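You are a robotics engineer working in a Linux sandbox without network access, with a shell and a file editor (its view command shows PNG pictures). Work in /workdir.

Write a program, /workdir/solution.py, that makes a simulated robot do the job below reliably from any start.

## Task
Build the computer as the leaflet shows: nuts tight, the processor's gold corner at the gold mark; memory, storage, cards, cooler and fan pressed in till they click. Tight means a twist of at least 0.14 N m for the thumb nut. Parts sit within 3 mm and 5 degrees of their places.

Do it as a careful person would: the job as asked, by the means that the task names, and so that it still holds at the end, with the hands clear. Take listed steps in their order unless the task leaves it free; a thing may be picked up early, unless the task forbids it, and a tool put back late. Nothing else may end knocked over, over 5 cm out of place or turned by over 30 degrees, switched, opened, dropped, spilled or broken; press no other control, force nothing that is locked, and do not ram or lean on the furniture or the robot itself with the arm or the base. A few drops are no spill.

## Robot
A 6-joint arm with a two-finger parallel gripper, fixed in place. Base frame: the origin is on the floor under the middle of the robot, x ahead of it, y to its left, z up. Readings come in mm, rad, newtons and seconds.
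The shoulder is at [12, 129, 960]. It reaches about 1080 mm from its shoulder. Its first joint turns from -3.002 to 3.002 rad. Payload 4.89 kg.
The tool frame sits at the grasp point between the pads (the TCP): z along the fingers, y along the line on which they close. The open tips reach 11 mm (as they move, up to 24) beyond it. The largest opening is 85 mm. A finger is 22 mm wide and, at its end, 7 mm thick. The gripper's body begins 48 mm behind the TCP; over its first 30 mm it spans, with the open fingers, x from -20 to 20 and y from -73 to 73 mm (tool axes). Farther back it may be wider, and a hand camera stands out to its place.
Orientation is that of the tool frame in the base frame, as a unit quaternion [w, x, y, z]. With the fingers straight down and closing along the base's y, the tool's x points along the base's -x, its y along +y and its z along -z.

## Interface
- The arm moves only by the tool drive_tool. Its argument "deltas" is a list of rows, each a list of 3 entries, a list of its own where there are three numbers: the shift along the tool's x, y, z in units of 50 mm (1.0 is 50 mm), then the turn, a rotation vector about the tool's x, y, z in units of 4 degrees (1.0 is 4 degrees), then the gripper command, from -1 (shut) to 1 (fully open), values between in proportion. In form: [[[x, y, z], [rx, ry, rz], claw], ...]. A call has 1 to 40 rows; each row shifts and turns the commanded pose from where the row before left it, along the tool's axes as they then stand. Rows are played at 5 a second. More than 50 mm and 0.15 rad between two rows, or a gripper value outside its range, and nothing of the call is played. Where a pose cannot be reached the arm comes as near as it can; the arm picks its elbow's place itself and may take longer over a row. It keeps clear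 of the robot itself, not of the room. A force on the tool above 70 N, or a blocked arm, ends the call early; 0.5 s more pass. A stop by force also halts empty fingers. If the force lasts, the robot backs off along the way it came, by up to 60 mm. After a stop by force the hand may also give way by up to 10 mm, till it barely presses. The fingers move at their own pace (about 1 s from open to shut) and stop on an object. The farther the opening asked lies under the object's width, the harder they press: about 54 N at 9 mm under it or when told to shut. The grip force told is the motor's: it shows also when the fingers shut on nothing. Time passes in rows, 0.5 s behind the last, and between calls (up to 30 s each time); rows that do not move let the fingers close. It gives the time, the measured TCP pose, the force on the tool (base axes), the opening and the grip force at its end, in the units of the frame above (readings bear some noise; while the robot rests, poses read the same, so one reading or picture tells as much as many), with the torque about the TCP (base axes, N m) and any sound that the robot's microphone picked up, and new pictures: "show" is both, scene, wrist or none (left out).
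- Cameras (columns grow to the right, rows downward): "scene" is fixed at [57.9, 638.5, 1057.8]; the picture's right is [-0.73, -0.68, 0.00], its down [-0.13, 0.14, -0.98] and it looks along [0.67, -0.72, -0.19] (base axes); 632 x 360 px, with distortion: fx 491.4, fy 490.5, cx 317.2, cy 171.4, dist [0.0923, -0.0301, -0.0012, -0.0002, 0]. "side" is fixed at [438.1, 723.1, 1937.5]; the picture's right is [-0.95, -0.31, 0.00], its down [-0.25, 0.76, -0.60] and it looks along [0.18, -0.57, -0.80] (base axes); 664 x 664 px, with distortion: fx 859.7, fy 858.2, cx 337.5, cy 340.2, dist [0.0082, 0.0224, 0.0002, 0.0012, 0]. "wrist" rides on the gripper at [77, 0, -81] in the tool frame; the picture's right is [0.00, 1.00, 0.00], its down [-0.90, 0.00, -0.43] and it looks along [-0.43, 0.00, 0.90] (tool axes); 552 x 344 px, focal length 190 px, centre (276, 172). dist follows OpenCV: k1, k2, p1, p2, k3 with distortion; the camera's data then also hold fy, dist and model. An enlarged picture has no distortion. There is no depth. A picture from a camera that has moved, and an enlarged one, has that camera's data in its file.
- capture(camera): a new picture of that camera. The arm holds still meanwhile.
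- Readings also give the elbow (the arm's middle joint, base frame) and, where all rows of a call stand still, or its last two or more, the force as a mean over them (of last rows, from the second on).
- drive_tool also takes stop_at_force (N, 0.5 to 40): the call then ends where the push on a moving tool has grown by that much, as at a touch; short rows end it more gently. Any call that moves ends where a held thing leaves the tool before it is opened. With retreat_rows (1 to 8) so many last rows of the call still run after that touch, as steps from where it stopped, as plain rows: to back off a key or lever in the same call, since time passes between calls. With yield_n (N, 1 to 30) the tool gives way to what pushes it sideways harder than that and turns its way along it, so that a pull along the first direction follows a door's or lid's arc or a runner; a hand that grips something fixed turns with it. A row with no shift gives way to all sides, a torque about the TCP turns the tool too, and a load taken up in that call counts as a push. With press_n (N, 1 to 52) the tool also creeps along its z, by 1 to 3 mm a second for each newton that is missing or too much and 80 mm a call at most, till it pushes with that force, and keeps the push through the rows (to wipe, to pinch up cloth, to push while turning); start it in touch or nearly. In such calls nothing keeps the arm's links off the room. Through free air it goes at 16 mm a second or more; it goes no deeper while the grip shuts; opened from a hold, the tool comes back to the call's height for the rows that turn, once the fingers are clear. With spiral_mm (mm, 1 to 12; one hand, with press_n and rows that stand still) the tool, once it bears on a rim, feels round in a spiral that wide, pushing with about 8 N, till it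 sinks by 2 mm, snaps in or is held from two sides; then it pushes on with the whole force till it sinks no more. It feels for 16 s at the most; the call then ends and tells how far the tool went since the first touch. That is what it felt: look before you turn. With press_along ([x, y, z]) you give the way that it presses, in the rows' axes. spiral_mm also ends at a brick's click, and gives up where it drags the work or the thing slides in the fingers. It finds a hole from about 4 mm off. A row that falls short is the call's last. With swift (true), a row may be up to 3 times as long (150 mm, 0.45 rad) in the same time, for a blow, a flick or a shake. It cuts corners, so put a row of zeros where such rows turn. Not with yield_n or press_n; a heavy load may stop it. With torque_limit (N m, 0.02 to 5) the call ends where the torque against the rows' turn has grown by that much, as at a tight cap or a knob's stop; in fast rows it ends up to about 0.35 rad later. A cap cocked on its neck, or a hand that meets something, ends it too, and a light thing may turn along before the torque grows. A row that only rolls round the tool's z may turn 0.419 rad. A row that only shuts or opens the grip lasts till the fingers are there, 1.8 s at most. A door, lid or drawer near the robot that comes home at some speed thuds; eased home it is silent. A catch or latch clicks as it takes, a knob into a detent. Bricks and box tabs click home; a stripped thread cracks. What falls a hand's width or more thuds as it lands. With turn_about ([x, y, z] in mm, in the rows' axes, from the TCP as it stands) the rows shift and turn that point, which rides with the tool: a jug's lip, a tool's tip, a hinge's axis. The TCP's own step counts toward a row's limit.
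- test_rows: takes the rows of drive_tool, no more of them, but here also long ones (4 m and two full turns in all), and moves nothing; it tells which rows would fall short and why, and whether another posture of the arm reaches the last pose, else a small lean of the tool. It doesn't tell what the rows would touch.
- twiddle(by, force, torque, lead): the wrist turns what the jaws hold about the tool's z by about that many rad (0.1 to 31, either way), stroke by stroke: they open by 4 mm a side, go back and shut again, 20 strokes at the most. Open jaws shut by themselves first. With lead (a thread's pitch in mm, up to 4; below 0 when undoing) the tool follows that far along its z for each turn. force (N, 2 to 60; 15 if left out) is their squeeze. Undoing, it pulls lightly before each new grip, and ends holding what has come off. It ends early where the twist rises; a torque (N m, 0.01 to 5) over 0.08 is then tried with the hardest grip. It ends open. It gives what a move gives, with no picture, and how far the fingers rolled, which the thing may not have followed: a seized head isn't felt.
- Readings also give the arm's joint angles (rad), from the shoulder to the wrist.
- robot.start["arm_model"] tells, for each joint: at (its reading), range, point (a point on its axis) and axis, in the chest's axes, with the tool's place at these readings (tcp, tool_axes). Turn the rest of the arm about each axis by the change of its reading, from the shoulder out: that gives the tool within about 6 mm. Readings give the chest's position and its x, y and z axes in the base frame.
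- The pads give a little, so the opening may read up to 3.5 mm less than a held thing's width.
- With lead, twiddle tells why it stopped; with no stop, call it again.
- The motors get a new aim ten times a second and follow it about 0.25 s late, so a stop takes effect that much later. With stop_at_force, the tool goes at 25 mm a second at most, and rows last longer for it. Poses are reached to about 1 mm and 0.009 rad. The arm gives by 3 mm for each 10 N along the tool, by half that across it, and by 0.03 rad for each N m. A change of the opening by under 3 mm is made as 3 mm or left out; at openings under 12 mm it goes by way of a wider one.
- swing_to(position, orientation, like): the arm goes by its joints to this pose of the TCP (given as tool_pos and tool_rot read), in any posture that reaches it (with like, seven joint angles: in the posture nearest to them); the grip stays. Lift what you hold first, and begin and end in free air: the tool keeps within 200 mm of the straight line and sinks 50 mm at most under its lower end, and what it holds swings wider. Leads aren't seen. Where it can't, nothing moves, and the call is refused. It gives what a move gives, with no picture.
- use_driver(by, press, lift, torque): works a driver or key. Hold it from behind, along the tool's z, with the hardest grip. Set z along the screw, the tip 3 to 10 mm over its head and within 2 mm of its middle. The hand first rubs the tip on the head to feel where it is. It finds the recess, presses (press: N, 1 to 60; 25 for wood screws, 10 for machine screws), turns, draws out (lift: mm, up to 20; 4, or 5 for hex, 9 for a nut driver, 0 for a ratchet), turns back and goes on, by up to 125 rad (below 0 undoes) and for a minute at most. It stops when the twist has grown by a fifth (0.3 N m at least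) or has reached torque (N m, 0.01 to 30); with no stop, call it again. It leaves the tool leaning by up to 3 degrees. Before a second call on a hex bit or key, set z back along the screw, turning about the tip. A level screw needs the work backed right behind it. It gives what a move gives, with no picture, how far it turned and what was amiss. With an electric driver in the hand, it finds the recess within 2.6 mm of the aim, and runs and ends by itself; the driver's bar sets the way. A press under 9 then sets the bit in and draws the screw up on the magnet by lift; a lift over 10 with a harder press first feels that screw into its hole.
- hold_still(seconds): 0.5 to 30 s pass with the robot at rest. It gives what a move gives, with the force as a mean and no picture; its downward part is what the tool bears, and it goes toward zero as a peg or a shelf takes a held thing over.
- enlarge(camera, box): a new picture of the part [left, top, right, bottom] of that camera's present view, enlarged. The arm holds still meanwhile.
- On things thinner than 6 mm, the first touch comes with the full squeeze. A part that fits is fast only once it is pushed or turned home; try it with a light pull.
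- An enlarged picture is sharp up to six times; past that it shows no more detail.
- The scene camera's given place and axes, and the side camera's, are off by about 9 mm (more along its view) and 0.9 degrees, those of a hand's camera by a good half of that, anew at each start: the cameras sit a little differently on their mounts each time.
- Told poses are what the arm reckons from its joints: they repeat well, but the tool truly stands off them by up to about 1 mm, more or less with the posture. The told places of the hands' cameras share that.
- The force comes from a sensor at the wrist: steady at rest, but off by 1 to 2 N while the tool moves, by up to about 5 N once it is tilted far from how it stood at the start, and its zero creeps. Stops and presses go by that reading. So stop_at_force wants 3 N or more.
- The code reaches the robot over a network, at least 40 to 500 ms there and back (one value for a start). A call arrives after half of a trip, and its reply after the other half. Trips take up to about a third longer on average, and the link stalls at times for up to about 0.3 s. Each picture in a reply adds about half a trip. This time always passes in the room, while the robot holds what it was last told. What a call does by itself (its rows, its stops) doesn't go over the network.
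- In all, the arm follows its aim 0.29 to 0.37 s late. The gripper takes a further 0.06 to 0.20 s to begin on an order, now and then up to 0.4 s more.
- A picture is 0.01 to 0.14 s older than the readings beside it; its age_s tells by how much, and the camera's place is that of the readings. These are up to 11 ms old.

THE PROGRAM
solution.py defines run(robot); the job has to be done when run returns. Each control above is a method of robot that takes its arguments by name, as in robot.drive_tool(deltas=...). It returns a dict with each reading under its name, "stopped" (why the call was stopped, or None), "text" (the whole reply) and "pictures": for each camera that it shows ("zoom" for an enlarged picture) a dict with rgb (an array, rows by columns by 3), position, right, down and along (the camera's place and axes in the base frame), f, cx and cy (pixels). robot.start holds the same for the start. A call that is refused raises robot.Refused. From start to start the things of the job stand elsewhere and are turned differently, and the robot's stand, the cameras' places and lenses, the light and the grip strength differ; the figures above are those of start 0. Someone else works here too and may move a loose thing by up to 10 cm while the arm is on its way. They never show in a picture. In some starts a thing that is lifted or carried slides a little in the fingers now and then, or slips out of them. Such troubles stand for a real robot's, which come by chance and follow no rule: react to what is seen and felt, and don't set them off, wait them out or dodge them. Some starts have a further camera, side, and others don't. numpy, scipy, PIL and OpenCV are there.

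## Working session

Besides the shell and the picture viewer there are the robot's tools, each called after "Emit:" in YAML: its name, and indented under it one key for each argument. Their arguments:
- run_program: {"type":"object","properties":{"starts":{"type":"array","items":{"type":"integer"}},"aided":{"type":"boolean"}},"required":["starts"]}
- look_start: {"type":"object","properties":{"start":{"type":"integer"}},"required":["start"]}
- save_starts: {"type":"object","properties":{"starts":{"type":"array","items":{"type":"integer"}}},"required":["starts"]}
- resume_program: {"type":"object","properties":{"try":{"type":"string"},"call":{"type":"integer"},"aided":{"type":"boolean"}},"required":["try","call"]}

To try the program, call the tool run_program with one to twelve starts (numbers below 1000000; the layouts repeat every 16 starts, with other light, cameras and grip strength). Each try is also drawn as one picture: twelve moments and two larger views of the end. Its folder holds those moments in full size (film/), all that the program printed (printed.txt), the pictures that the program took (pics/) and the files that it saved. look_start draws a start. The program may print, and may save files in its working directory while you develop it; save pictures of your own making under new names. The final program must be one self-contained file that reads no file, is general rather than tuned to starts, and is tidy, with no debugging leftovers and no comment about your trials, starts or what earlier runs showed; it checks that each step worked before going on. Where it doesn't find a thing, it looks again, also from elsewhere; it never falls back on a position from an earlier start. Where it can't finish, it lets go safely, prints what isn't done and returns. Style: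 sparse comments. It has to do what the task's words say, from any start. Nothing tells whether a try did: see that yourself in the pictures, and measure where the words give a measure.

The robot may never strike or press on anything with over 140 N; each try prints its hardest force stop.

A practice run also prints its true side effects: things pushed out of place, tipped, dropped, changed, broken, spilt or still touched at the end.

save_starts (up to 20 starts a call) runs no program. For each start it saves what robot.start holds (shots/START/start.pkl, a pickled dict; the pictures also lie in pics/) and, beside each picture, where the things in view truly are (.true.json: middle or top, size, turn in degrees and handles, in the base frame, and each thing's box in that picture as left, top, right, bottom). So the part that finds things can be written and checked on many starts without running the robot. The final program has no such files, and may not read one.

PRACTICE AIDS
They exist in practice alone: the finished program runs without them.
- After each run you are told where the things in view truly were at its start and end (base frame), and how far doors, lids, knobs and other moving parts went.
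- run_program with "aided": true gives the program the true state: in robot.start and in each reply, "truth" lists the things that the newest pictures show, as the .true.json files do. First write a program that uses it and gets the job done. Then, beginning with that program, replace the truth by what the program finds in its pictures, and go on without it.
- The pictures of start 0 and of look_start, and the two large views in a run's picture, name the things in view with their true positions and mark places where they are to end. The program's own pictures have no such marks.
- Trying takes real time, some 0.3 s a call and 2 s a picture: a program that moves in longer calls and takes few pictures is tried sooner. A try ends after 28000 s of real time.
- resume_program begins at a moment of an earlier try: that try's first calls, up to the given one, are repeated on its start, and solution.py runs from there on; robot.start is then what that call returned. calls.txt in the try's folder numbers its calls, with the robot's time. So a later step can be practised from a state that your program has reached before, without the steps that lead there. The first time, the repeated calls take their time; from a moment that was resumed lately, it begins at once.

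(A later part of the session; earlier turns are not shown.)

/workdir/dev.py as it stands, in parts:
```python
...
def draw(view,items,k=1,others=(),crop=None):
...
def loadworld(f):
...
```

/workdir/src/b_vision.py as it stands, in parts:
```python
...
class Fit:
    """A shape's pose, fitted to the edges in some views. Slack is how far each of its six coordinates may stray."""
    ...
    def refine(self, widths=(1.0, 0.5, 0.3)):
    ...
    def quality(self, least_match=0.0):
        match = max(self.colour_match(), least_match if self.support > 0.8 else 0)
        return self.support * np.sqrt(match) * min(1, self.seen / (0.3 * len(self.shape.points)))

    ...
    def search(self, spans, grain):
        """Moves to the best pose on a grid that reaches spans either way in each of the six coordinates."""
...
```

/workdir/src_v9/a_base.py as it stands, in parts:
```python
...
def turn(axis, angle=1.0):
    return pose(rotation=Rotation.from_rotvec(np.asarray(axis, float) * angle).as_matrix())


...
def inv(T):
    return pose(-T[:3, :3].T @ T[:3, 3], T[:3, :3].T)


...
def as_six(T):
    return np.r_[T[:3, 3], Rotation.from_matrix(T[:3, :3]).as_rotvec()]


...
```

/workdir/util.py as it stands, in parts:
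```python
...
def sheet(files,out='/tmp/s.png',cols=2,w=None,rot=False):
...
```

```bash
cd /workdir; sed -n 301,600p src/g_hands.py
```

```text
    def draw_out(self, part, stance, idle):
        """Lifts the held part from its slot in the rack, giving way to the side wherever it binds there."""
        arm, T = self.arm, stance.T
        foot, top, yielded = apply(T, (0, 0, 4)), arm.at[2, 3] + RACK_SLOTS[part.name][4] + 3, 0
        for _ in range(24):
            couple = arm.moment(foot, idle) @ T[:3, 0]
            say('DRAW couple %.2f' % couple, (arm.force - idle[0]) @ T[:3, :3], arm.moment(foot, idle) @ T[:3, :3], 'rise %.1f' % (arm.at[2, 3] - top), 'w %.1f/%.1f' % (arm.width, stance.width))  # dev
            yielded = yielded + 1 if abs(couple) > 0.17 and yielded < 5 else 0
            if yielded:
                aside = np.clip(-2000 * GIVE * couple / (stance.grip.point[2] - 4), -2.5, 2.5)
                arm.line(shift(*aside * T[:3, 1]) @ arm.aim, rest=1)
                continue
            rise = max(3, top - arm.at[2, 3])
            arm.line(raised(arm.aim, rise), step=1.5 if stance.lean else 4, rest=2, stop_at_force=12)
            load = arm.force - idle[0]
            if arm.at[2, 3] > top - 2 and np.linalg.norm(load) < 8:
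                if arm.opening:
                    self.clench()
                say('DRAWN w %.1f' % arm.width)  # dev
                if arm.width < stance.grip.width + 2:
                    return
            if load[2] < -35 or arm.at[2, 3] > top + 15:
                break
        arm.line(raised(arm.aim, stance.tool()[2, 3] - arm.aim[2, 3]), step=2, rest=1, stop_at_force=30)
        self.let_go(stance.opening - stance.grip.width)
        part.T = T
        part.misses[stance.grip] += 1
        raise Failed('it is stuck in the rack')

    def clench(self):
        self.arm.least_width = max(0.7, 0.6 * self.grasp.least - 0.6)
        self.arm.grip(0)

    def lift(self):
        arm, obstacles = self.arm, self.bench.obstacles(self.held)
        heights = [h for h in (20, 30, 45) if clearance(self.load(raised(arm.at, h)), obstacles) > 2]
        if not arm.line(lifted(arm.aim, min(heights, default=20)), step=10, rest=2):
            raise Failed('it could not be lifted')

    def take(self, part, stance):
        """Grips the part and lifts it free; False if it wasn't as expected."""
        arm, before = self.arm, stance.T
        near, idle = self.approach(part, stance), (arm.force, arm.torque)
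        if not (near and self.close_on(part, stance)):
            felt = near or bool(arm.stopped)
            part.misses[stance.grip] += felt
            part.T = part.T if far_apart(before, part.T) else before
            self.retreat()
            self.look_around(part.middle)
            part.vouched = not felt and part.T is not None and not far_apart(before, part.T)
            return False
        if part.racked:
            self.draw_out(part, stance, idle)
        part.racked = part.vouched = False
        self.lift()
        return True

    def retreat(self):
        self.arm.move(lifted(self.arm.aim @ shift(z=-40)))

    def let_go(self, gape):
        arm = self.arm
        self.held.T = arm.at @ self.hold
        self.held, arm.settled, arm.least_width = None, 0, 0
        arm.grip(self.grasp.width + gape)

    def note_loss(self):
        part, self.held, self.arm.least_width = self.held, None, 0
        part.T = self.arm.at @ self.hold
        part.forget()

    def refit_held(self, views, doubt=False):
        """Measures how the part sits in the jaws: as before, unless it has clearly slid or there is doubt."""
        part, frame = self.held, self.grasp.T @ self.grasp.pads
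        others = [(shape, inv(views[0].tool) @ T) for shape, T in self.bench.others(part)]
        views = [view.from_tool() for view in views]
        fit = best = Fit(part.shape, self.hold, views, (0.5, 0.5, 0.4, 0.005, 0.008, 0.005), others, frame).refine()
        for spans, grain in (((9, 0, 10, 0, 0.2, 0), 1.3), ((20, 0, 20, 0, 0.6, 0), 2.5)):
            slid = Fit(part.shape, self.hold, views, (5, 0.5, 5, 0.005, 0.1, 0.005), others, frame)
            slid.T = fit.T
            slid.search(spans, grain).search((3, 0, 3, 0, 0.06, 0), 1).refine((1.5, 1, 0.5, 0.3))
            best = slid if slid.evidence(best) - best.evidence(slid) > 0.25 else best
            if best.support > 0.55:
                break
        hold = self.grasp.between_pads(best.T)
        change = as_six(inv(self.hold @ frame) @ hold @ frame)
        clear = np.max(np.abs(change[::2]) / (2, 4 if self.grasp.feels else 2, 0.025)) > (0.4 if doubt else 1)
        say('held', part.name, *[(as_six(inv(inv(self.grasp.T) @ frame) @ f.T @ frame) * (1, 1, 1, 1e3, 1e3, 1e3)).round(1) for f in (fit, slid)], 'sup %.2f %.2f gain %.2f' % (fit.support, slid.support, slid.evidence(fit) - fit.evidence(slid)), [len(h) for h in fit.hits], 'SLID' * int(clear))  # dev
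        log('held', self, views)  # dev
        if clear:
            self.hold = hold
        part.T = self.arm.at @ self.hold
        log('truth', self)  # dev

    def bringing(self, goal, rise=0.0):
        """The tool's pose that holds the part that far above the goal, as straight as the arm's reach allows."""
        for share in np.linspace(0, 1, 5):
            tool = goal @ inv(pose(self.hold[:3, 3], blend(self.hold, inv(self.grasp.T), share)[:3, :3]))
            if followable([raised(tool, rise + 3), tool]):
                break
        return raised(tool, rise)

    def lower(self, goal):
        """Brings the held part down at the goal till it touches; returns the pose in which it stands there."""
        arm, part = self.arm, self.held
        self.travel(lifted(self.bringing(goal, 22)))
        self.refit_held([self.look_at(part, arm.at @ self.hold)])
        self.advance(lifted(self.bringing(goal, 18)))
        arm.line(self.bringing(goal, -12), step=4, rest=1, stop_at_force=4)
        T = arm.at @ self.hold
        return flat(*T[:2, 3], goal[2, 3], yaw_of(T @ inv(goal))) @ pose(rotation=goal[:3, :3])

    def set_down(self, goal):
        part, T = self.held, self.lower(goal)
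        self.let_go(self.grasp.gape)
        part.T = T
        self.retreat()

    def spot(self, rests, then=None, propped=False):
        """The nearest pose, in one of these rests, that the arm reaches with the held part, and then with that grip.
        If propped, the fingers may meet the desk before the part does."""
        part = self.held
        part.T, obstacles = self.arm.at @ self.hold, self.bench.obstacles(part)
        for _, _, stop in self.bench.stops(part, rests=rests):
            for T in sorted((stop @ S for S in part.alike), key=lambda T: gap(part.T, T)[1]):
                short = self.bench.desk + 1 - lowest(hand_boxes(T @ self.grasp.T, self.grasp.width + 8))
                T = raised(T, propped * np.clip(short, 0, 12))
                if all(strain(T @ g.T, g.width, g.opening, 20, obstacles) < np.inf for g in (self.grasp, then) if g):
                    return T
        return None

    def slide_grip(self, grip):
        """Stands a held card on the desk and slides the loosened jaws along it to that grip."""
        part, goal = self.held, self.spot([UPRIGHT], grip)
        if goal is None:
            raise Failed('found no place to stand it')
        stance = Stance(grip, self.lower(goal))
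        say('SLIDE_GRIP', grip.label, as_six(inv(self.arm.at) @ stance.tool()))  # dev
        self.let_go(4)
        self.arm.line(stance.tool(), step=8, angle=0.1, rest=1, stop_at_force=5)
        if not self.close_on(part, stance):
            part.forget()
            raise Failed('it fell over')
        self.lift()

    def lay_out(self):
        """Lets the held part down on the open desk as it hangs, to lie there as it will; a card askew, to lie flat."""
        arm, part = self.arm, self.held
        hanging = pose(rotation=(arm.at @ self.hold)[:3, :3])
        if part.name in RACK_SLOTS and self.grasp.faces and abs(hanging[2, 1]) < 0.4:
            hanging = turn(unit(cross(hanging[:3, 1], Z)), np.copysign(0.45, hanging[2, 1]) - hanging[2, 1]) @ hanging
        goal = self.spot([hanging], propped=True)
        if goal is not None:
            self.travel(lifted(self.bringing(goal, 30)))
        arm.line(raised(arm.aim, self.bench.desk - 5 - lowest(self.body(arm.aim))), step=5, rest=1, stop_at_force=4)
        self.let_go(self.grasp.gape)
        part.forget()
        self.retreat()

    def put_away(self):
        """Puts the held part down on the desk: so that it stays as it is put if its grip allows that."""
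        part = self.held
        for rests in (part.rests + part.stands, [UPRIGHT]):
            goal = self.spot(rests)
            if goal is not None:
                return self.set_down(goal)
        self.lay_out()

    def neighbours(self, part):
        """The loose things around a part that could be moved: the nearest first, and those in the rack last."""
        near = [(np.linalg.norm(other.middle - part.middle), other) for other in self.bench.loose()
                if other is not part and other.T is not None and other.kind in GRIPS]
        return [other for apart, other in sorted(near, key=lambda pair: (pair[1].racked, pair[0])) if apart < 190]

    def move_aside(self, part, point):
        """Puts a part down farther from the point; False if there is no way to."""
        obstacles, leg = self.bench.obstacles(part), (np.inf, None, None)
        here = Place(part, part.T, obstacles)
        for extra, _, T in self.bench.stops(part, point):
            if extra < leg[0]:
                leg = min(leg, best_leg(here, Place(part, T, obstacles, onward=extra), leg[0], here), key=lambda leg: leg[0])
        say('ASIDE', part.name, leg[0])  # dev
        if leg[1] is not None and self.take(part, leg[1]):
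            self.set_down(leg[2].T)
        return leg[1] is not None

    def clear_way(self, part, goal, cost):
        """Moves a neighbour on the desk aside if that makes the part much easier to take; False if there is none."""
        bench = self.bench

        def ease(obstacles):
            here = Place(part, part.T, obstacles)
            return sum(np.exp(-grip.cost - here.stance(grip).cost) for grip in usable(part))

        before = ease(goal.obstacles)
        for other in self.neighbours(part):
            obstacles = bench.obstacles(part, other)
            if not other.racked and ease(obstacles) > 1.2 * before:
                if plan(part, goal, obstacles, lambda: bench.stops(part))[0] < cost - STOP_COST:
                    if self.move_aside(other, part.middle):
                        return True
        return False

    def shove(self, part, first, last, T):
        """Pushes a part along with the shut fingertips, and looks how it lies then."""
        arm, before = self.arm, part.T
        arm.opening = 0
        self.travel(first @ shift(z=-40))
        if self.advance(first):
            arm.line(last, step=5, rest=1, stop_at_force=9)
            part.T = blend(before, T, min(1, gap(first, arm.at)[0] / gap(first, last)[0]))
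            arm.line(blend(arm.aim, first, min(1, 3 / gap(first, arm.aim)[0])))
        self.retreat()
        part.forget()
        self.examine(part, part.last)

    def dislodge(self, part):
        """One step toward getting a fallen part onto the open desk: takes it as it lies, pushes it to where it can be
        taken, or moves a neighbour aside."""
        bench, grips, near = self.bench, scoops(part), self.neighbours(part)
        ground = min(bench.tray, bench.rack, key=lambda thing: np.linalg.norm(thing.middle - part.middle))
        ways = [side * way for way in ground.T[:3, :2].T for side in (1, -1)]
        for count in range(len(near) + 1):
            obstacles = bench.obstacles(part, *near[:count])
            stance = best_scoop(grips, part.T, obstacles)
            push = None if stance else best_push(part, grips, ways, obstacles)
            say('DISLODGE', count, stance and (stance.grip.label, round(stance.width, 1), round(stance.cost, 1)), push and as_six(inv(ground.T) @ push[2] @ inv(part.T) @ ground.T)[:3])  # dev
            if count and (stance or push):
                if self.move_aside(near[count - 1], part.middle):
                    return
            elif push:
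                return self.shove(part, *push)
            elif stance:
                stance.grip.least = 1
                return self.take(part, stance) and self.lay_out()
        raise Failed('found no way to grip it')

    def fetch(self, part, T, rise, choices):
        """Takes the part, by way of stops if need be; returns which of its like poses at T to aim for."""
        bench = self.bench
        for _ in range(8):
            for missing in bench.loose():
                if missing.T is None:
                    self.look_for(missing, [T] * (missing is part))
            if part.T is None:
                raise Failed('it was not found')
            stray = next(iter(bench.strays(part)), None)
            if stray is not None:
                if not self.move_aside(stray, T[:3, 3]):
                    self.dislodge(stray)
                continue
            goal = Place(part, T, bench.obstacles(part), rise, choices)
            if all(goal.stance(grip).cost == np.inf for grip in choices):
                raise Failed('there is no room at its seat')
            cost, start, end, direct = plan(part, goal, goal.obstacles, lambda: bench.stops(part))
            if cost > GOOD_ENOUGH + STOP_COST and self.clear_way(part, goal, cost):
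                continue
            if start is None or (part.last is not None and not part.racked and part.misses[start.grip] > 1):
                self.dislodge(part)
            elif self.take(part, start):
                checkpoint(self, 'taken ' + part.name)  # dev
                if direct:
                    if start.short > 4 or end.grip is not start.grip:
                        self.slide_grip(end.grip)
                    return end.T
                self.set_down(end.T)
        raise Failed('it could not be gripped')
```

```bash
cd /workdir; cat src/h_job.py; cat src/z_dev.py
```

```text
# ---------------------------------------------------------------- the job

PRESSES = (20, 35, 52, 52)
TRIES = 6
OFFSETS = ((0, 0), (0, 0), (1.3, 0), (-1.3, 0), (0, 0), (0, 0), (0, 1), (0, -1), (2.6, 0), (-2.6, 0))
NUT_TORQUE, NUT_RUN, NUT_TRAVEL, TURNING_HEIGHT = 0.22, 39.0, 65.0, 5.5


class Thread:
    """A nut on its stud. Its axis is learnt from where the shut jaws find it."""

    def __init__(self, point, grip, first, last):
        self.point, self.grip, self.first, self.last = point + TURNING_HEIGHT * Z, grip, first, last
        self.weight, self.misses, self.twists, self.turned = 0.3 * np.eye(2), [1.0] * 3, [0.0] * 6, 0.0

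    def yaw(self, tool):
        return self.first + 0.25 - (self.first + 0.25 - yaw_of(tool @ inv(self.grip.T))) % (2 * np.pi)

    def tool(self, yaw):
        return flat(*self.point, yaw) @ self.grip.T

    def arc(self, tool, end):
        yaw, step = self.yaw(tool), 0.4 if self.grip.T[2, 2] < -0.999 else 0.13
        path = [self.tool(a) for a in np.linspace(yaw, end, 2 + int(abs(end - yaw) / step))]
        return path[1:] if gap(tool, path[0])[0] < 0.3 and step < 0.2 else between(tool, path[0]) + path[1:]

    def note(self, tool):
        across = unit(tool[:2, 1])
        miss = (apply(tool @ inv(self.grip.T), self.grip.point) - self.point)[:2] @ across
        self.weight = 0.7 * self.weight + 0.09 * np.eye(2) + np.outer(across, across)
        self.point[:2] += np.linalg.solve(self.weight, across * miss)
        self.misses.append(abs(miss))

    @property
    def tight(self):
        return np.mean(self.twists[-2:]) >= NUT_TORQUE or np.mean(self.twists[-6:]) >= 0.8 * NUT_TORQUE


class Builder(Handler):
    """Puts the parts in their seats. Due is the number of catches that should hold."""

    def __init__(self, robot):
        super().__init__(robot)
        self.seats, self.done, self.due = make_seats(), [], 0

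    def goal(self, seat):
        return self.bench.parts[seat.base].T @ seat.T

    def height(self, goal):
        """How far the held part is above its goal."""
        return (self.arm.at @ self.hold)[2, 3] - goal[2, 3]

    def sight(self, seat, part, goal, T):
        """Views of a part at T and of its seat at the goal, and the goal as they show it."""
        arm, base = self.arm, self.bench.parts[seat.base]
        others, frame = self.bench.others(base, part) + [(part.shape, T)], inv(base.T) @ shift(*goal[:3, 3])
        frame[:3, :3] = np.eye(3)
        points = np.r_[part.shape.corners(goal), part.shape.corners(T)]
        views = [arm.look_at(points, 22)]
        fit = Fit(base.shape, base.T, views[:1], (1, 1, 0.7, 0.002, 0.002, 0.004), others, frame)
        if base is not self.bench.tray:
            fit.search((1.5, 1.5, 0, 0, 0, 0), 0.75)
        fit.refine()
        say('base', base.name, (as_six(inv(base.T @ frame) @ fit.T @ frame) * (1, 1, 1, 1e3, 1e3, 1e3)).round(1), 'sup %.2f' % fit.support, fit.seen)  # dev
        if self.scene_known:
            far = arm.watch(points, 30)
            views += [far] * register(far, base.shape, fit.T, goal[:3, 3], 2, others)
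        return views, fit.T @ seat.T @ inv(self.goal(seat)) @ goal

    def line_up(self, seat, goal, offset, doubt):
        """Brings the held part just above its guides, but for the offset, and returns the goal as seen from there."""
        arm, part = self.arm, self.held
        aside, rise, seen = shift(*seat.aside * self.goal(seat)[:3, 0]), seat.depth + 16, goal
        self.travel(lifted(aside @ self.bringing(goal, rise)))
        for _ in range(3):
            before = aside @ self.bringing(seen, rise)
            views, seen = self.sight(seat, part, goal, arm.at @ self.hold)
            self.refit_held(views, doubt)
            distance, angle = gap(before, aside @ self.bringing(seen, rise))
            if distance < 2.5 and angle < 0.025:
                break
            arm.move(lifted(aside @ self.bringing(seen, rise)))
        if seat.aside:
            self.advance(aside @ self.bringing(seen, seat.depth + 6))
        if self.advance(self.bringing(seen @ shift(*offset), seat.depth + 5)):
            arm.move(arm.aim)
        return seen

    def sink(self, goal, force, idle):
        """Presses the held part down with that force till it clicks or goes no deeper."""
        arm = self.arm
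        for _ in range(6):
            before = self.height(goal)
            arm.press(force, idle)
            resting = before - self.height(goal) < 1.5 and arm.force[2] - idle[2] > 0.6 * force
            if resting or self.height(goal) < -3 or arm.caught > self.due:
                break

    def drive_in(self, seat, goal, idle):
        """Presses harder and harder: a part that clicks till it does, if the grip is over its middle; others till they
        are inside."""
        central = seat.clicks and np.hypot(*self.grasp.point[:2]) < 20
        for force in PRESSES if seat.clicks else PRESSES[:seat.tab]:
            inside = self.height(goal) < seat.inside
            on_mouth = seat.tab and self.height(goal) < seat.depth + 3
            if self.arm.caught > self.due or not (central if inside else on_mouth):
                break
            self.sink(goal, force, idle)

    def insert(self, seat, like):
        """Lowers the held part into its guides, feeling for them if it meets their rim, and presses it home.
        Like is its pose on its base."""
        arm, base = self.arm, self.bench.parts[seat.base]
        for attempt, offset in enumerate(OFFSETS if seat.tab else [(0, 0)] * 4):
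            if attempt:
                self.track()
            if attempt == 4 and self.grasp.faces:
                self.slide_grip(self.grasp)
            seen = self.line_up(seat, base.T @ like, offset, attempt > 0)
            idle = arm.force.copy()
            arm.line(self.bringing(seen @ shift(*offset), -4), step=4, rest=1, stop_at_force=5)
            say('TOUCH', seat.name, 'height %.1f' % self.height(seen))  # dev
            if seat.inside < self.height(seen) < seat.depth - 3 and not seat.tab:
                self.sink(seen, 14, idle)
            if self.height(seen) > seat.inside and (attempt % 2 or not seat.tab):
                arm.push(idle[2] + 11, 8, spiral_mm=3)
            self.drive_in(seat, seen, idle)
            arm.ease(idle)
            astray = np.linalg.norm((arm.at @ self.hold - seen)[:2, 3])
            say('RESULT', seat.name, 'astray %.1f' % astray, 'caught', arm.caught - self.due, 'height %.1f' % self.height(seen))  # dev
            if arm.caught > self.due or (self.height(seen) < seat.inside and astray < 4.5):
                return seen
            arm.move(raised(arm.aim, seat.depth + 7 - self.height(seen)), step=8)
        raise Failed('it would not go in')

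    def press_on(self, part):
        """Presses on the top of a part in its seat with the shut fingertips, till it clicks."""
        arm, caught = self.arm, self.arm.caught
        place = Place(part, raised(part.T, 2), self.bench.obstacles(part), 30, FINGER_PRESSES[part.kind])
        stance = min(map(place.stance, place.choices), key=lambda stance: stance.cost + stance.grip.cost)
        say('PRESS_ON', part.name, stance.grip.label, stance.cost)  # dev
        if stance.cost < np.inf:
            arm.opening = 0
            self.travel(raised(stance.tool(), 28))
            idle = arm.force.copy()
            touched = not self.advance(raised(stance.tool(), -7))
            for force in PRESSES:
                if touched and arm.caught <= caught:
                    arm.press(force, idle)
            arm.ease(idle)
            arm.move(raised(stance.tool(), 28))

    def reach_for(self, stance):
        """Brings the open jaws round a part that is in its seat."""
        self.come_near(stance)
        if not self.advance(stance.tool()):
            raise Failed('something is in the way')

    def secure(self, wanted, latest=()):
        """Presses on the latest parts till that many catches hold, and on the earlier ones if one was heard to come
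        loose. False if that doesn't help."""
        earlier = [self.bench.parts[seat.name] for seat in reversed(self.done) if seat.clicks]
        for part in [*latest, *earlier, *latest] if self.arm.loosened else latest:
            if self.arm.caught < wanted:
                self.press_on(part)
        self.arm.loosened &= self.arm.caught < self.due
        return self.arm.caught >= wanted

    def seating(self, part):
        """The grips to seat a part with. Off its middle, a memory stick would go in with one end only."""
        return [grip for grip in usable(part) if grip.seats and not (part.kind == 'memory stick' and grip.point[0])]

    def stroke(self, part, goal):
        """The grip that can turn the nut farthest about its stud, and the yaws where that turn begins and ends."""
        obstacles, best = self.bench.obstacles(part), (0.5, None, 0, 0)
        for grip in self.seating(part):
            first, last_roll = None, 0
            for yaw in bearing(goal[:3, 3]) + np.arange(3.2, -3.3, -0.2):
                tool = raised(flat(*goal[:3, 3], yaw), TURNING_HEIGHT) @ grip.T
                if strain(tool, grip.width, grip.opening, 20, obstacles) > 4:
                    first = None
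                    continue
                roll = posture(tool)[0][5]
                first, last_roll = yaw if first is None or abs(roll - last_roll) > 1 else first, roll
                if first - yaw > best[0]:
                    best = first - yaw, grip, first, yaw
            if best[0] > 2.5:
                break
        say('STROKE', round(best[0], 1), best[1] and best[1].label)  # dev
        if best[1] is None:
            raise Failed('there is no room to turn it')
        return best[1:]

    def run_down(self, thread, idle):
        """One long stroke with a light grip; True if the nut begins to resist."""
        arm = self.arm
        guard = {} if thread.grip.T[2, 2] < -0.999 else {'stop_at_force': 8}
        for _ in range(6):
            yaw = thread.yaw(arm.aim)
            end = max(thread.last, yaw - (1.6 if max(thread.misses[-3:]) > 0.5 else 7))
            whole = arm.play(thread.arc(arm.aim, end), torque_limit=0.25, **guard)
            thread.note(arm.at)
            thread.turned += yaw - thread.yaw(arm.at)
            twist = arm.moment(thread.point, idle)[2]
            say('twist %.2f turned %.1f miss %.1f' % (twist, thread.turned, thread.misses[-1]))  # dev
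            if (whole and end == thread.last) or (not whole and twist > 0.09):
                break
        return twist > 0.09 or thread.turned > NUT_RUN

    def snug_up(self, thread, idle):
        """Short turns with the hardest grip; False if the nut turns out to be still free."""
        arm = self.arm
        for k, yaw in enumerate(np.arange(thread.first - 0.12, max(thread.last, thread.first - 2), -0.12)):
            arm.play([thread.tool(yaw)])
            thread.turned += 0.12
            thread.twists.append(arm.moment(thread.point, idle)[2])
            say('snug %.2f' % thread.twists[-1])  # dev
            if thread.tight or (k > 0 and max(thread.twists[-2:]) < 0.08):
                break
        return max(thread.twists[-2:]) >= 0.08

    def tighten(self, part, thread):
        """Screws the nut down, stroke by stroke, till it is tight."""
        arm, grip, snug, doubts = self.arm, thread.grip, False, 2
        if np.linalg.norm(apply(arm.at, grip.pads[:3, 3]) - thread.point) > 25:
            self.reach_for(Stance(grip, flat(*thread.point, thread.first)))
        for stroke in range(100):
            arm.opening = grip.opening
            arm.glide([arm.aim] + thread.arc(arm.aim, thread.first))
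            idle = arm.force, arm.torque
            arm.grip(0 if snug else grip.width - 3)
            if arm.width < grip.width - 2.5:
                part.fixed = False
                part.forget()
                raise Failed('it is not on its stud')
            thread.note(arm.at)
            thread.point[2] -= 1.0 * (stroke == 0)
            snug = self.snug_up(thread, idle) if snug else self.run_down(thread, idle)
            thread.point[2] += 1.0 * (stroke == 0)
            if thread.tight and thread.turned < 0.75 * NUT_RUN and doubts:
                thread.point[2] += 1.5
                thread.twists, snug, doubts = [0.0] * 6, False, doubts - 1
            if thread.tight or thread.turned > NUT_TRAVEL:
                break
        say('NUT turned %.1f' % thread.turned, np.round(thread.twists[-4:], 2), (thread.point - part.T[:3, 3]).round(1))  # dev
        arm.grip(grip.opening)
        if not thread.tight:
            raise Failed('it would not get tight')

    def inspect(self, seat, part):
        """Looks at the part in its seat. If it is seen to lie otherwise, it counts as loose again."""
        goal = part.T
        views, seen = self.sight(seat, part, goal, goal)
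        level = inv(pose(rotation=seen[:3, :3]))
        fit = Fit(part.shape, seen, views, (1, 1, 3, 0.03, 0.03, 0.02), self.bench.others(part), level)
        fit.search((1, 1, 5, 0, 0, 0), 1).refine()
        distance, angle = gap(seen, fit.T)
        say('INSPECT', part.name, (as_six(inv(seen @ level) @ fit.T @ level) * (1, 1, 1, 1e3, 1e3, 1e3)).round(1), 'sup %.2f q %.2f' % (fit.support, fit.quality()), [len(h) for h in fit.hits])  # dev
        if fit.support > 0.5 and distance < 2.2 and angle < 0.07:
            if part is self.bench.board:
                part.T = flat(*fit.T[:3, 3], yaw_of(fit.T))
        elif not seat.clicks and part.kind != 'nut':
            self.look_around(goal[:3, 3])
            goal = part.T
            if self.examine(part, goal):
                off = min(np.max(np.divide(gap(goal @ S, part.T), (3, 0.08 if part.fold else 0.3))) for S in part.alike)
                say('EXAMINED', part.name, round(off, 2))  # dev
                if off > 1:
                    part.fixed = False
                    raise Failed('it is not in its seat')
                part.T = goal

    def choose(self, part, goal):
        """Makes the nearest of the like loose parts the one for this seat."""
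        like = [other for other in self.bench.loose() if other.kind == part.kind and other.T is not None]
        if not part.fold and part in like:
            nearest = min(like, key=lambda other: gap(other.T, goal)[0])
            part.T, part.last, nearest.T, nearest.last = nearest.T, nearest.last, part.T, part.last

    def install(self, seat):
        part, base, goal = self.bench.parts[seat.name], self.bench.parts[seat.base], self.goal(seat)
        stroke = self.stroke(part, goal) if part.kind == 'nut' else None
        if not part.fixed:
            self.choose(part, goal)
            like = self.fetch(part, goal, seat.depth + 16, stroke[:1] if stroke else self.seating(part))
            like = seat.T @ inv(goal) @ (flat(*goal[:3, 3], stroke[1]) if stroke else like)
            seen = self.insert(seat, like)
            self.let_go(min(5, self.grasp.gape))
            found, part.T, part.fixed = part.T, base.T @ like, True
            if stroke:
                part.T = pose(np.r_[found[:2, 3], seen[2, 3]])
        if stroke:
            self.tighten(part, Thread(part.T[:3, 3], *stroke))
            part.T = self.goal(seat)
        self.retreat()
        self.track()
        if seat.clicks and not self.secure(self.due + 1, [part]):
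            part.T = part.last = part.T @ turn(Y, np.pi * (part.kind == 'fan'))
            part.fixed = False
            raise Failed('it would not click')
        self.due = max(self.due, self.arm.caught)
        self.inspect(seat, part)
        if part is self.bench.board or not self.scene_known:
            self.place_scene_camera()

    def regroup(self, seat):
        """Gets the hand empty and free after a mishap, and looks at how things stand."""
        arm, part = self.arm, self.bench.parts[seat.name]
        if seat.clicks and arm.caught > self.due:
            if self.held is not None:
                self.let_go(5)
            part.T, part.fixed = self.goal(seat), True
        if self.held is not None:
            self.put_away()
        else:
            if arm.width > max(1, arm.opening + 1):
                arm.grip(arm.width + 5)
            arm.move(lifted(arm.aim @ shift(z=-30), 20))
        if part.T is not None:
            self.look_around(self.goal(seat)[:3, 3])

    def complete(self, seat):
        """Does one step of the leaflet, and sets about it anew after a mishap."""
        for attempt in range(TRIES):
            try:
                if attempt:
                    self.regroup(seat)
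                if seat not in self.done:
                    self.install(seat)
                    self.done.append(seat)
                if not self.secure(self.due):
                    raise Failed('a catch has come loose')
                checkpoint(self, 'done ' + seat.name)  # dev
                return
            except Exception as error:
                say('MISHAP', seat.name, repr(error), '' if isinstance(error, Failed) else __import__('traceback').format_exc())  # dev
                reason = error
                if isinstance(error, Lost):
                    self.note_loss()
                checkpoint(self, 'mishap ' + seat.name)  # dev
        raise Failed(f'{seat.name}: {reason}')

    def withdraw(self):
        """Puts down what is held and takes the hand clear of the work."""
        try:
            if self.held is not None:
                self.put_away()
        except Failed:
            if self.held is not None:
                self.arm.least_width = 0
                self.arm.line(raised(self.arm.aim, -150), step=5, stop_at_force=4)
                self.let_go(6)
        self.arm.line(lifted(self.arm.aim @ shift(z=-30), 120))


def run(robot):
    builder = Builder(robot)
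    try:
        builder.survey()
        for seat in builder.seats:
            builder.complete(seat)
    except Exception as error:
        print('Stopped:', error)
    left = [seat.name for seat in builder.seats if seat not in builder.done]
    print('Not done: ' + ', '.join(left) if left else 'All parts are in place.')
    try:
        builder.withdraw()
    except Exception as error:
        print('The hand could not be withdrawn:', error)


import pickle, time, base64, zlib
_TRUTH=[]; _L=open('log.txt','w'); _N=[0]; _T0=time.time(); _CALLS=[0]; LENSES={}
np.set_printoptions(precision=2,suppress=True,linewidth=200)
def say(*a):
    print(*a,file=_L); _L.flush()
def world(b):
    a=b.arm
    return dict(calls=_CALLS[0],arm={k:getattr(a,k) for k in('aim','at','opening','settled','least_width','caught')},cams={c.name:dict(c.__dict__) for c in (a.wrist,a.scene)},
           parts={n:(p.T,p.fixed,p.last,p.racked) for n,p in b.bench.parts.items()},leaflet=b.bench.scenery[0][1] if b.bench.scenery else None,
           held=b.held and b.held.name,hold=b.hold,grasp=b.grasp and b.grasp.__dict__,scene_known=b.scene_known,due=b.due,done=[s.name for s in b.done])
def log(kind,*a):
    if kind=='play':
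        arm,part,opt=a; e=arm.at[:3,3]-part[-1][:3,3]; r=part[-1][:3,:3]@as_six(inv(part[-1])@arm.at)[3:]
        extra=[l for l in arm.text.split('\n') if l.split(':')[0] not in('time','tool_pos','tool_rot','ft_force','mean force','wrist_torque','width','grip_force','joint angles','elbow','chest position','chest axes','stops so far',"joints allow a turn about the tool's z of")]
        opt={k:round(v,2) for k,v in opt.items() if k!='press_along'}
        say('  #%d %s n%d at %s e %s %s F %s M %s w %.1f g %.0f %s %s'%(_CALLS[0],arm.text.split('\n')[0][6:],len(part)-1,arm.at[:3,3].round(1),e.round(1),(r*1000).round().astype(int),arm.force.round(1),arm.torque,arm.width,arm.grip_force,opt or '',' | '.join(extra).replace("the force on the tool changed by as much as was asked; the commanded pose now lies on the row's line, as far along as the tool got",'touch')))
    elif kind=='look':
        arm,v=a[:2]; v.n=_CALLS[0]
        if _TRUTH: pickle.dump(_TRUTH[0],open('t%03d.pkl'%v.n,'wb'))
        ok,buf=cv2.imencode('.png',v.rgb)
        pickle.dump(dict(png=buf,f=v.f,centre=v.centre,told=v.told,tool=v.tool,width=arm.width,mount=v.mount.copy(),white=v.white.copy(),far=len(a)>2),open('v%03d.pkl'%v.n,'wb'))
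        say('  view',v.n,'f %.0f'%v.f,'far'*(len(a)>2))
    elif kind in('held','fallen'):
        b=a[0]; d=world(b); d['views']=[(v.n,v.mount.copy()) for v in a[-1]]; d['part']=b.held.name if kind=='held' else a[1].name
        pickle.dump(d,open('%s%03d.pkl'%(kind[0],_CALLS[0]),'wb'))
    elif kind=='truth':
        b=a[0]; part=b.held
        if not _TRUTH: return
        c=part.shape.corners(np.eye(4)); mid=(c.min(0)+c.max(0))/2; est=apply(part.T,mid)
        things=[t for t in _TRUTH[0] if 'centre' in t and t['name']=={'nut':'thumb nut'}.get(part.kind,part.kind)]
        if things:
            t=min(things,key=lambda t:np.linalg.norm(t['centre']-est)); R=b.arm.at[:3,:3]
            say('TRUE',part.name,'vs nominal',((t['centre']-apply(b.arm.at@inv(b.grasp.T),mid))@R).round(1),'vs hold',((t['centre']-est)@R).round(1),'tilt',t['tilt'])
    else: say(kind,*a)
class Counting:
    def __init__(self,robot): self._r=robot
    def __getattr__(self,k):
        v=getattr(self._r,k)
        if k in('start','Refused'): return v
        def call(**kw):
            _CALLS[0]+=1
            r=v(**kw)
            if r.get('truth'): _TRUTH[:]=[r['truth']]
            return r
        return call
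def checkpoint(b,name):
    pickle.dump(world(b),open('cp%03d.pkl'%_CALLS[0],'wb')); say('== checkpoint',_CALLS[0],name,'cpu %.0f'%time.process_time())
def unpack(blob):
    d=pickle.loads(zlib.decompress(base64.b64decode(blob)))
    for n,c in d['cams'].items():
        T=c['told']; LENSES[n]=dict(rgb=np.zeros((int(c['size'][1]),int(c['size'][0]),3)),f=c['f'],cx=c['centre'][0],cy=c['centre'][1],dist=c['distortion'],position=T[:3,3],right=T[:3,0],down=T[:3,1],along=T[:3,2])
    return d
def restore(b,d):
    _CALLS[0]=d['calls']
    for k,v in d['arm'].items(): setattr(b.arm,k,v)
    for c in (b.arm.wrist,b.arm.scene): c.__dict__.update(d['cams'][c.name])
    for n,v in d['parts'].items(): p=b.bench.parts[n]; p.T,p.fixed,p.last,p.racked=v
    if d['leaflet'] is not None: b.bench.scenery=[(leaflet_shape(),d['leaflet'])]
    b.scene_known,b.due,b.done=d['scene_known'],d['due'],[s for s in b.seats if s.name in d['done']]
    if d['held']:
        b.held,b.hold=b.bench.parts[d['held']],d['hold']; b.grasp=min(GRIPS[b.held.kind],key=lambda g:np.abs(g.T-d['grasp']['T']).sum())
```

```bash
cd /workdir; cat lg.sh; cat dev.py; grep -n "START cooler" runs/031_start256/log.txt; awk '/START cooler/{f=1} f{print; n++} n>60{exit}' runs/031_start256/log.txt | cut -c1-230
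```

```text
#!/bin/bash
# lg.sh RUNDIR [width]
grep -vE "cand|view|route|^found|^follow|^blades|^confirm (nut|spa|cool|fan|pad|proc|stor|pow)|w 8[45]\.. g 0" runs/$1/log.txt | sed -E 's/np.float64//g; s/ e \[[^]]*\] \[[^]]*\]//; s/ M \[[^]]*\]//; s/\{.stop_at_force.: ([^}]*)\}/sf\1/; s/stopped in row/row/; s/  +/ /g' | cut -c1-${2:-130}
import pickle, glob, sys, os, time, json
from PIL import Image, ImageDraw
from util import sheet
def log(*a): pass
def say(*a): pass
def checkpoint(*a): pass
LENSES={}
for f in sorted(glob.glob('/workdir/src/[a-y]_*.py')): exec(compile(open(f).read(),f,'exec'))
np.set_printoptions(precision=2,suppress=True,linewidth=160)
def draw(view,items,k=1,others=(),crop=None):
    im=cv2.resize(view.rgb,None,fx=k,fy=k,interpolation=cv2.INTER_CUBIC); allp=[]
    for i,(s,T) in enumerate(items):
        pts,_=view.outline(s,T,list(others)+[it for j,it in enumerate(items) if j!=i])
        uv=(view.project(apply(T,pts))+0.5)*k-0.5; allp.append(uv)
        for u in uv: cv2.circle(im,tuple(np.round(u*16).astype(int)),12,[(255,0,255),(0,255,255),(255,255,0)][i%3],-1,cv2.LINE_AA,4)
    if crop is not None and len(np.vstack(allp)):
        a=np.vstack(allp); lo=np.maximum(a.min(0)-crop,0).astype(int); hi=(a.max(0)+crop).astype(int); im=im[lo[1]:hi[1],lo[0]:hi[0]]
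    return im
def rectify(view,T,x0,x1,y0,y1,s,step=10):
    xs=x0+(np.arange(int((x1-x0)*s))+.5)/s; ys=y1-(np.arange(int((y1-y0)*s))+.5)/s
    Xg,Yg=np.meshgrid(xs,ys); uv=view.project(apply(T,np.stack([Xg,Yg,0*Xg],-1))).astype(np.float32)
    im=Image.fromarray(cv2.remap(view.rgb,uv,None,cv2.INTER_CUBIC)); d=ImageDraw.Draw(im)
    for x in range(int(np.ceil(x0/step))*step,int(x1)+1,step):
        d.text(((x-x0)*s-6,2),str(x),fill='red')
        for y in range(int(np.ceil(y0/step))*step,int(y1)+1,step): d.rectangle([(x-x0)*s-1,(y1-y)*s-1,(x-x0)*s,(y1-y)*s],fill='red')
    for y in range(int(np.ceil(y0/step))*step,int(y1)+1,step): d.text((2,(y1-y)*s-5),str(y),fill='red')
    return np.array(im)
def tri(obs):
    A=np.zeros((3,3));b=np.zeros(3)
    for v,uv in obs:
        c=v.camera; d=unit(c[:3,:3]@np.r_[(np.array(uv)-v.centre)/v.f,1]); M=np.eye(3)-np.outer(d,d); A+=M; b+=M@c[:3,3]
    return np.linalg.solve(A,b)
def fitdims(build,P,fits,fixed=(),widths=(1.5,1,.6,.4,.25,.2),prior=3.0):
    """build(P)->Shape; fits: list of Fit (each own pose). Optimises dims and poses."""
    P=dict(P); P0=dict(P); keys=[k for k in P if k not in fixed]
    for w in widths:
      for it in range(2):
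        s=build(P); D=[]
        for k in keys:
            for e in (1e-4,-1e-4):
                s2=build({**P,k:P[k]+e})
                if len(s2.points)==len(s.points): break
            D.append(((s2.points-s.points)/e,(s2.bulge-s.bulge)/e))
        n=len(keys); N=n+6*len(fits); H=np.zeros((N,N)); g=np.zeros(N)
        for j,f in enumerate(fits):
            f.shape=s
            for v in f.views:
                eye=apply(inv(f.T),v.camera[:3,3]); side=np.cross(s.tangents,unit(s.points-eye)); side/=np.maximum(np.linalg.norm(side,axis=1),1e-6)[:,None]
                allp=s.points+s.bulge[:,None]*side
                pts,tan=v.outline(s,f.T,f.others)
                if not len(pts): continue
                from scipy.spatial import cKDTree
                idx=cKDTree(np.c_[allp,s.tangents]).query(np.c_[pts,tan])[1]
                uv,nr,sc,off,st=v.edges_near(f.T,pts,tan,3*w+.5)
                miss=off*sc[:,None]; wt=st/(st+6)*np.exp(-.5*(miss/np.maximum(w,.7*sc)[:,None])**2); b=wt.argmax(1); r=np.arange(len(pts)); miss=miss[r,b]; wt=wt[r,b]/.25
                tc=inv(v.camera)@f.T; loc=apply(tc,pts); own=np.c_[nr,-(nr*loc[:,:2]).sum(1)/loc[:,2]]@tc[:3,:3]
                J=np.zeros((len(pts),N))
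                for i,(dp,db) in enumerate(D): J[:,i]=((dp[idx]+db[idx,None]*side[idx])*own).sum(1)
                J[:,n+6*j:n+6*j+6]=np.c_[own,np.cross(pts,own)]
                H+=J.T@(J*wt[:,None]); g+=J.T@(miss*wt)
            sl=slice(n+6*j,n+6*j+6); H[sl,sl]+=np.diag(f.slack**-2); g[sl]-=as_six(inv(f.start)@f.T)/f.slack**2
        H[:n,:n]+=np.eye(n)/prior**2; g[:n]-=np.array([P[k]-P0[k] for k in keys])/prior**2
        d=np.linalg.solve(H,g)
        for i,k in enumerate(keys): P[k]+=d[i]
        for j,f in enumerate(fits): f.T=f.T@nudge(d[n+6*j:n+6*j+6])
    sg=np.sqrt(np.diag(np.linalg.inv(H)))
    print(' '.join('%s=%.2f%s'%(k,P[k],'?' if sg[i]>.3 else '') for i,k in enumerate(keys)))
    for f in fits: f.shape=build(P)
    return P
def B(P,n): return [P[n+k] for k in('x0','x1','y0','y1')]
def mk(**kw):
    P={}
    for n,v in kw.items():
        if np.isscalar(v): P[n]=float(v)
        else:
            for k,x in zip(('x0','x1','y0','y1','z1','z0'),v): P[n+k]=float(x)
    return P
def last(): return sorted(glob.glob('/workdir/runs/*'))[-1]
def loadview(run,n,mount=None,white=None):
    d=pickle.load(open('%s/v%03d.pkl'%(run,n),'rb')); T=d['told']
    scr=robot_screens(d['tool'],d['width']) if d.get('far') else [(hand_shape(round(d['width'])),d['tool'])]
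    v=View(dict(rgb=cv2.imdecode(d['png'],1),f=d['f'],cx=d['centre'][0]+.5,cy=d['centre'][1]+.5,position=T[:3,3],right=T[:3,0],down=T[:3,1],along=T[:3,2]),d['tool'],scr,d['mount'] if mount is None else mount,d.get('white',np.ones(3)) if white is None else white); v.n=n
    return v
class Blank: pass
def loadworld(f):
    d=pickle.load(open(f,'rb')); run=os.path.dirname(f)
    b=Builder.__new__(Builder); b.bench=Bench(); b.arm=Arm.__new__(Arm); b.seats=make_seats(); b.held=b.grasp=b.hold=None
    for k,v in d['arm'].items(): setattr(b.arm,k,v)
    for n,v in d['parts'].items(): p=b.bench.parts[n]; p.T,p.fixed,p.last,p.racked=v
    if d['leaflet'] is not None: b.bench.scenery=[(leaflet_shape(),d['leaflet'])]
    b.scene_known,b.due,b.done=d['scene_known'],d['due'],[s for s in b.seats if s.name in d['done']]
    if d['held']: b.held,b.hold=b.bench.parts[d['held']],d['hold']; b.grasp=min(GRIPS[b.held.kind],key=lambda g:np.abs(g.T-d['grasp']['T']).sum())
    return b,[loadview(run,n,m) for n,m in d.get('views',[])],b.bench.parts.get(d.get('part'))
def truth(s):
    return json.load(open('/workdir/shots/%d/pics/000_side.true.json'%(s%16)))['things']
import re
def cp(s,word,k=0,batch='022'):
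    run='runs/%s_start%d'%(batch,s)
    n=[int(l.split()[2]) for l in open(run+'/log.txt') if l.startswith('== checkpoint') and word in l][k]
    d=pickle.load(open(run+'/cp%03d.pkl'%n,'rb')); d['views']=[]; d['part']='tray'; pickle.dump(d,open('/tmp/cp.pkl','wb'))
    return loadworld('/tmp/cp.pkl')[0]
1342:START cooler
START cooler
PLAN cooler (([0, -24, 90], [-0.0, -0.4, -0.9], 'x'), 0, 0.0, '') 5.7 True
route 165 0 4.8
  #624 1569.9 n25 at [566.5 361.3 780.7] e [-0.7  0.2 -0.8] [-4 -2  1] F [-1.6 -2.8  0.4] M [0.15 0.01 0.45] w 52.4 g 0  
  view 625 f 506 
confirm cooler [ 0.09 -0.55  1.1  -0.    0.    0.01] sup 0.79 q 0.58 354
  #626 1572.6 n6 at [583.4 352.9 775.2] e [-0.7  0.2  0.1] [-1  1  2] F [-1.5 -2.4 -0.1] M [ 0.08 -0.06  0.39] w 52.4 g 0 {'stop_at_force': 5} 
  view 627 f 446 
confirm cooler [ 0.11 -0.13  0.31 -0.    0.   -0.  ] sup 0.60 q 0.48 379
   else cooler [-0.25  0.11  0.09 -0.01  0.   -0.  ] sup 0.64 q 0.52 382
   else cooler [ 0.12 -0.13  0.31 -0.    0.   -0.  ] sup 0.60 q 0.48 379
  #628 1576.1 n8 at [609.3 341.6 763.9] e [-0.5 -0.1 -0.3] [-1  1  4] F [-1.5 -2.8  0.5] M [0.14 0.02 0.44] w 52.4 g 0 {'stop_at_force': 5} 
  #629 1578.0 n2 at [609.1 341.7 763.9] e [-0.7  0.  -0.3] [-1  1  4] F [-1.7 -2.5  0.6] M [0.24 0.13 0.46] w 40.0 g 66  
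  #630 1580.2 n5 at [609.5 341.8 783.4] e [-0.3  0.1 -0.8] [-1  3  4] F [-1.5 -2.8 -2.7] M [0.14 0.02 0.4 ] w 40.0 g 66  
== checkpoint 630 taken cooler cpu 148
route 90 0 3.0
  #631 1589.5 n40 at [836.8 -34.6 917.2] e [ 0.   0.2 -1.7] [-4  0  5] F [-1.9  0.9 -1.8] M [-0.1  -0.43  0.07] w 40.0 g 68  
  #632 1590.9 n2 at [837.5 -34.5 904.6] e [ 0.7  0.3 -0.9] [-4 -2  5] F [-1.8  0.7 -1.7] M [-0.08 -0.43  0.05] w 40.0 g 68  
  view 633 f 339 
base mainboard [-0.5 -0.6 -0.7 -0.  -0.4  1.1] sup 0.57 457
  view 634 f 1782 far
register [-0.2 -0.8  0.1 -0.9 -0.4  0.4] sup 0.78 1170
held cooler [ 0.2 -0.4  0.3  1.8 -1.7  0.1] [   8.9   -0.4  -12.9   -2.6 -454.9    4. ] sup 0.33 0.50 gain 0.18 [234, 539] 
  #635 1595.0 n4 at [836.  -34.2 893.9] e [-0.1  0.1  0.1] [ 1  7 -5] F [-1.9  0.9 -1.8] M [-0.11 -0.43  0.05] w 40.0 g 69 {'stop_at_force': 5} 
  #636 1596.5 n2 at [836.  -34.1 893.9] e [-0.1  0.2  0.1] [ 1  7 -5] F [-2.1  0.8 -1.6] M [-0.08 -0.49  0.05] w 40.0 g 69  
  #637 1598.9 n7 at [835.8 -34.5 871.4] e [-0.3 -0.2 -0. ] [ 1  5 -5] F [-1.6  0.6 -1.5] M [-0.06 -0.42  0.05] w 40.0 g 68 {'stop_at_force': 5} 
TOUCH cooler height -4.1
RESULT cooler astray 0.8 caught 0 height -4.1
  #638 1600.5 n2 at [835.2 -33.6 871.6] e [-0.9  0.7  0.2] [ 1  5 -5] F [-1.5  0.6  0.1] M [-0.06 -0.22  0.02] w 45.3 g 0  
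  #639 1601.8 n2 at [849.7 -34.  908.1] e [-1.4  0.1 -0.4] [ 1  3 -5] F [-1.7  0.8  0.4] M [-0.08 -0.23  0.03] w 45.3 g 0  
  view 640 f 365 
follow mainboard [-0.57 -0.04 -0.    0.    0.    0.  ] sup 0.83 0.84 1218
PRESS_ON cooler ([0, 0, 115], [0.0, 0.0, -1.0], 'x') 0.04401930910679694
route 125 0 3.0
  #641 1605.9 n7 at [856.3 -35.1 932.6] e [ 0.1 -0.4 -0.1] [ 0 -6  4] F [-0.6 -0.1  0.7] M [ 0.01 -0.11  0.  ] w 0.0 g 55  
  #642 1608.4 n8 at [856.8 -34.9 897.7] e [ 0.6 -0.2  0. ] [ 0 -6  4] F [-0.7 -0.1  0.9] M [ 0.02 -0.09  0.02] w 0.0 g 55 {'stop_at_force': 5} 
  #643 1609.8 n2 at [856.5 -34.7 932.6] e [ 0.3 -0.  -0.1] [ 0 -6  4] F [-1.3 -0.2  1. ] M [ 0.03 -0.19 -0.02] w 0.0 g 56  
MISHAP cooler Failed('it would not click') 
== checkpoint 643 mishap cooler cpu 150
  #644 1611.4 n3 at [856.4 -34.7 982.7] e [ 0.2 -0.   0. ] [ 0 -4  3] F [-1.2  0.   0.8] M [ 0.01 -0.17 -0.02] w 0.0 g 55  
route 125 0 13.0
  #645 1614.5 n4 at [831.2 -33.3 970.1] e [0.  0.3 0.5] [0 2 0] F [-1.  -0.2  0.5] M [ 0.03 -0.11 -0.01] w 85.1 g 0  
  view 646 f 328 
follow mainboard [-0.49 -0.18 -0.   -0.    0.    0.  ] sup 0.78 0.78 1425
follow rack [-1.21  0.27 -0.   -0.   -0.    0.  ] sup 1.00 1.00 24
confirm cooler [-3.57 -3.73 -0.    0.   -0.   -0.04] sup 0.26 q 0.05 525
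   else cooler [-3.42 -0.74  0.7   0.05  0.05  0.  ] sup 0.31 q 0.07 668
   else cooler [-11.95 -28.78   0.     0.    -0.    -0.  ] sup 0.31 q 0.19 652
found cooler None
route 125 0 13.0
  #647 1620.5 n18 at [860.  -61.5 944.2] e [ 0.6 -0.4 -0.4] [-2  1 -2] F [-1.  -0.1  1.1] M [-0.02 -0.15  0.01] w 85.1 g 0  
  view 648 f 325 
route 125 0 13.0
  #649 1625.5 n18 at [831.6 -35.6 944.9] e [ 0.4 -0.4  0.3] [ 0 -2 -4] F [-0.8  0.1  0.6] M [ 0.04 -0.14  0.02] w 85.1 g 0  
  view 650 f 325 
route 125 0 13.0
  #651 1630.6 n18 at [861.2 -12.3 945.2] e [-0.4 -0.4  0.6] [3 3 0] F [-1.1  0.   1. ] M [ 0.03 -0.17  0.01] w 85.1 g 0  
  view 652 f 326 
    cand cooler [850. -44. 842.] [-0.12 -0.21  0.97] 0.46 0.32 0.07 1650 0.09 1
    cand cooler [848. -23. 812.] [-0.97  0.17  0.19] 0.59 0.32 0.34 1470 0.19 -13.7
    cand cooler [816. -67. 819.] [ 0.83 -0.12  0.55] 0.62 0.29 0.38 2103 0.18 -20.6
```

```bash
cd /workdir; ls runs/031_start256/h*.pkl | tr '\n' ' '; grep -h "^held" runs/031_start*/log.txt | awk '{for(i=1;i<=NF;i++) if($i=="sup") s=$(i+1); if(s<0.56) print}' | cut -c1-200; cat > /tmp/h.py <<'E'
from dev import *
b,views,part=loadworld('runs/031_start256/h634.pkl')
print(part.name,[v.n for v in views])
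frame=b.grasp.T@b.grasp.pads
others=[(s,inv(b.arm.at)@T) for s,T in b.bench.others(part)]
res=[]
t=time.time()
for spans,grain in (((50,0,50,0,0.9,0),5),):
  for a in (-0.8,-0.4,0,0.4,0.8):
    f=Fit(part.shape,b.hold@frame@turn(Y,a)@inv(frame),views,(15,0.5,15,0.005,0.3,0.005),others,frame)
    f.search((50,0,50,0,0.2,0),4).search((4,0,4,0,0.08,0),1.3).refine((1.5,1,0.5,0.3))
    print(a,as_six(inv(b.hold@frame)@f.T@frame),round(f.score,2),round(f.support,2),round(f.quality(),2),f.seen,time.time()-t); res.append(f)
best=max(res,key=Fit.quality)
ims=[draw(v,[(part.shape,T)]) for T in (b.hold,best.T) for v in views]
sheet(ims,2,'/tmp/a.png') if False else None
h=340; ims=[cv2.resize(i,(int(i.shape[1]*h/i.shape[0]),h)) for i in ims]
Image.fromarray(np.vstack([np.hstack(ims[:2]),np.hstack(ims[2:])])).save('/tmp/a.png')
E
python3 - < /tmp/h.py
```

```text
runs/031_start256/h036.pkl runs/031_start256/h062.pkl runs/031_start256/h080.pkl runs/031_start256/h101.pkl runs/031_start256/h119.pkl runs/031_start256/h140.pkl runs/031_start256/h189.pkl runs/031_start256/h368.pkl runs/031_start256/h382.pkl runs/031_start256/h431.pkl runs/031_start256/h480.pkl runs/031_start256/h483.pkl runs/031_start256/h532.pkl runs/031_start256/h556.pkl runs/031_start256/h577.pkl runs/031_start256/h585.pkl runs/031_start256/h588.pkl runs/031_start256/h613.pkl runs/031_start256/h634.pkl runs/031_start256/h758.pkl runs/031_start256/h784.pkl runs/031_start256/h808.pkl runs/031_start256/h826.pkl runs/031_start256/h829.pkl held nut 2 [-0.  -0.3 -0.7 -0.1  1.9 -0. ] [-11.5  -0.4 -19.7  -0.6 690.3  -0. ] sup 0.28 0.46 gain 0.18 [93, 65] 
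held cooler [ 0.2 -0.4  0.3  1.8 -1.7  0.1] [   8.9   -0.4  -12.9   -2.6 -454.9    4. ] sup 0.33 0.50 gain 0.18 [234, 539] 
held network card [ 1.2  0.7  0.2  3.  13.   3. ] [-3.1  0.7  3.8  0.7  5.7  1.9] sup 0.53 0.83 gain 0.52 [191, 444] SLID
held power supply [-0.  -1.  -0.9  0.3  6.9  0.5] [-3.9 -0.2  5.6  4.4  9.1  1.7] sup 0.37 0.67 gain 0.34 [178, 283] SLID
held nut 1 [-0.5 -0.1 -1.2 -0.1  0.  -0. ] [   3.8    0.5  -24.6    0.1 -272.7    0. ] sup 0.35 0.50 gain 0.14 [86, 52] 
held graphics card [  2.3  -0.8  20.2   3.1 -10.3  12. ] [  5.9  -0.2  21.5   1.3 305.5  -1.3] sup 0.52 0.37 gain -0.07 [623] 
held drive [ 0.3  1.7 -0.1  1.9  7.9  0.3] [ 4.4  1.8  3.3  1.7 42.5 -2.7] sup 0.49 0.84 gain 0.78 [296] SLID
held power supply [ 0.3  0.4 -0.3 -7.3 -5.  -0.3] [-0.4  0.8  4.  -1.5  5.7  0.1] sup 0.51 0.82 gain 0.43 [135, 302] SLID
held graphics card [ 0.1  0.9  1.9 -3.4  0.2  2. ] [-0.6  0.9  1.5  7.6 84.1  2. ] sup 0.52 0.83 gain 0.43 [556, 603] SLID
cooler [633, 634]
-0.8 [-0.   0.   0.  -0.  -0.8  0. ] 0.0 0.0 0.0 0 0.0578610897064209
-0.4 [ 0.   0.   0.  -0.  -0.4  0. ] 0.0 0.0 0.0 0 0.08971667289733887
0 [-0.  0.  0. -0.  0.  0.] 0.0 0.0 0.0 0 0.12026190757751465
0.4 [ 0.  -0.   0.   0.   0.4 -0. ] 0.0 0.0 0.0 0 0.15233421325683594
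0.8 [ 0.  -0.  -0.  -0.   0.8 -0. ] 0.0 0.0 0.0 0 0.18484830856323242
```

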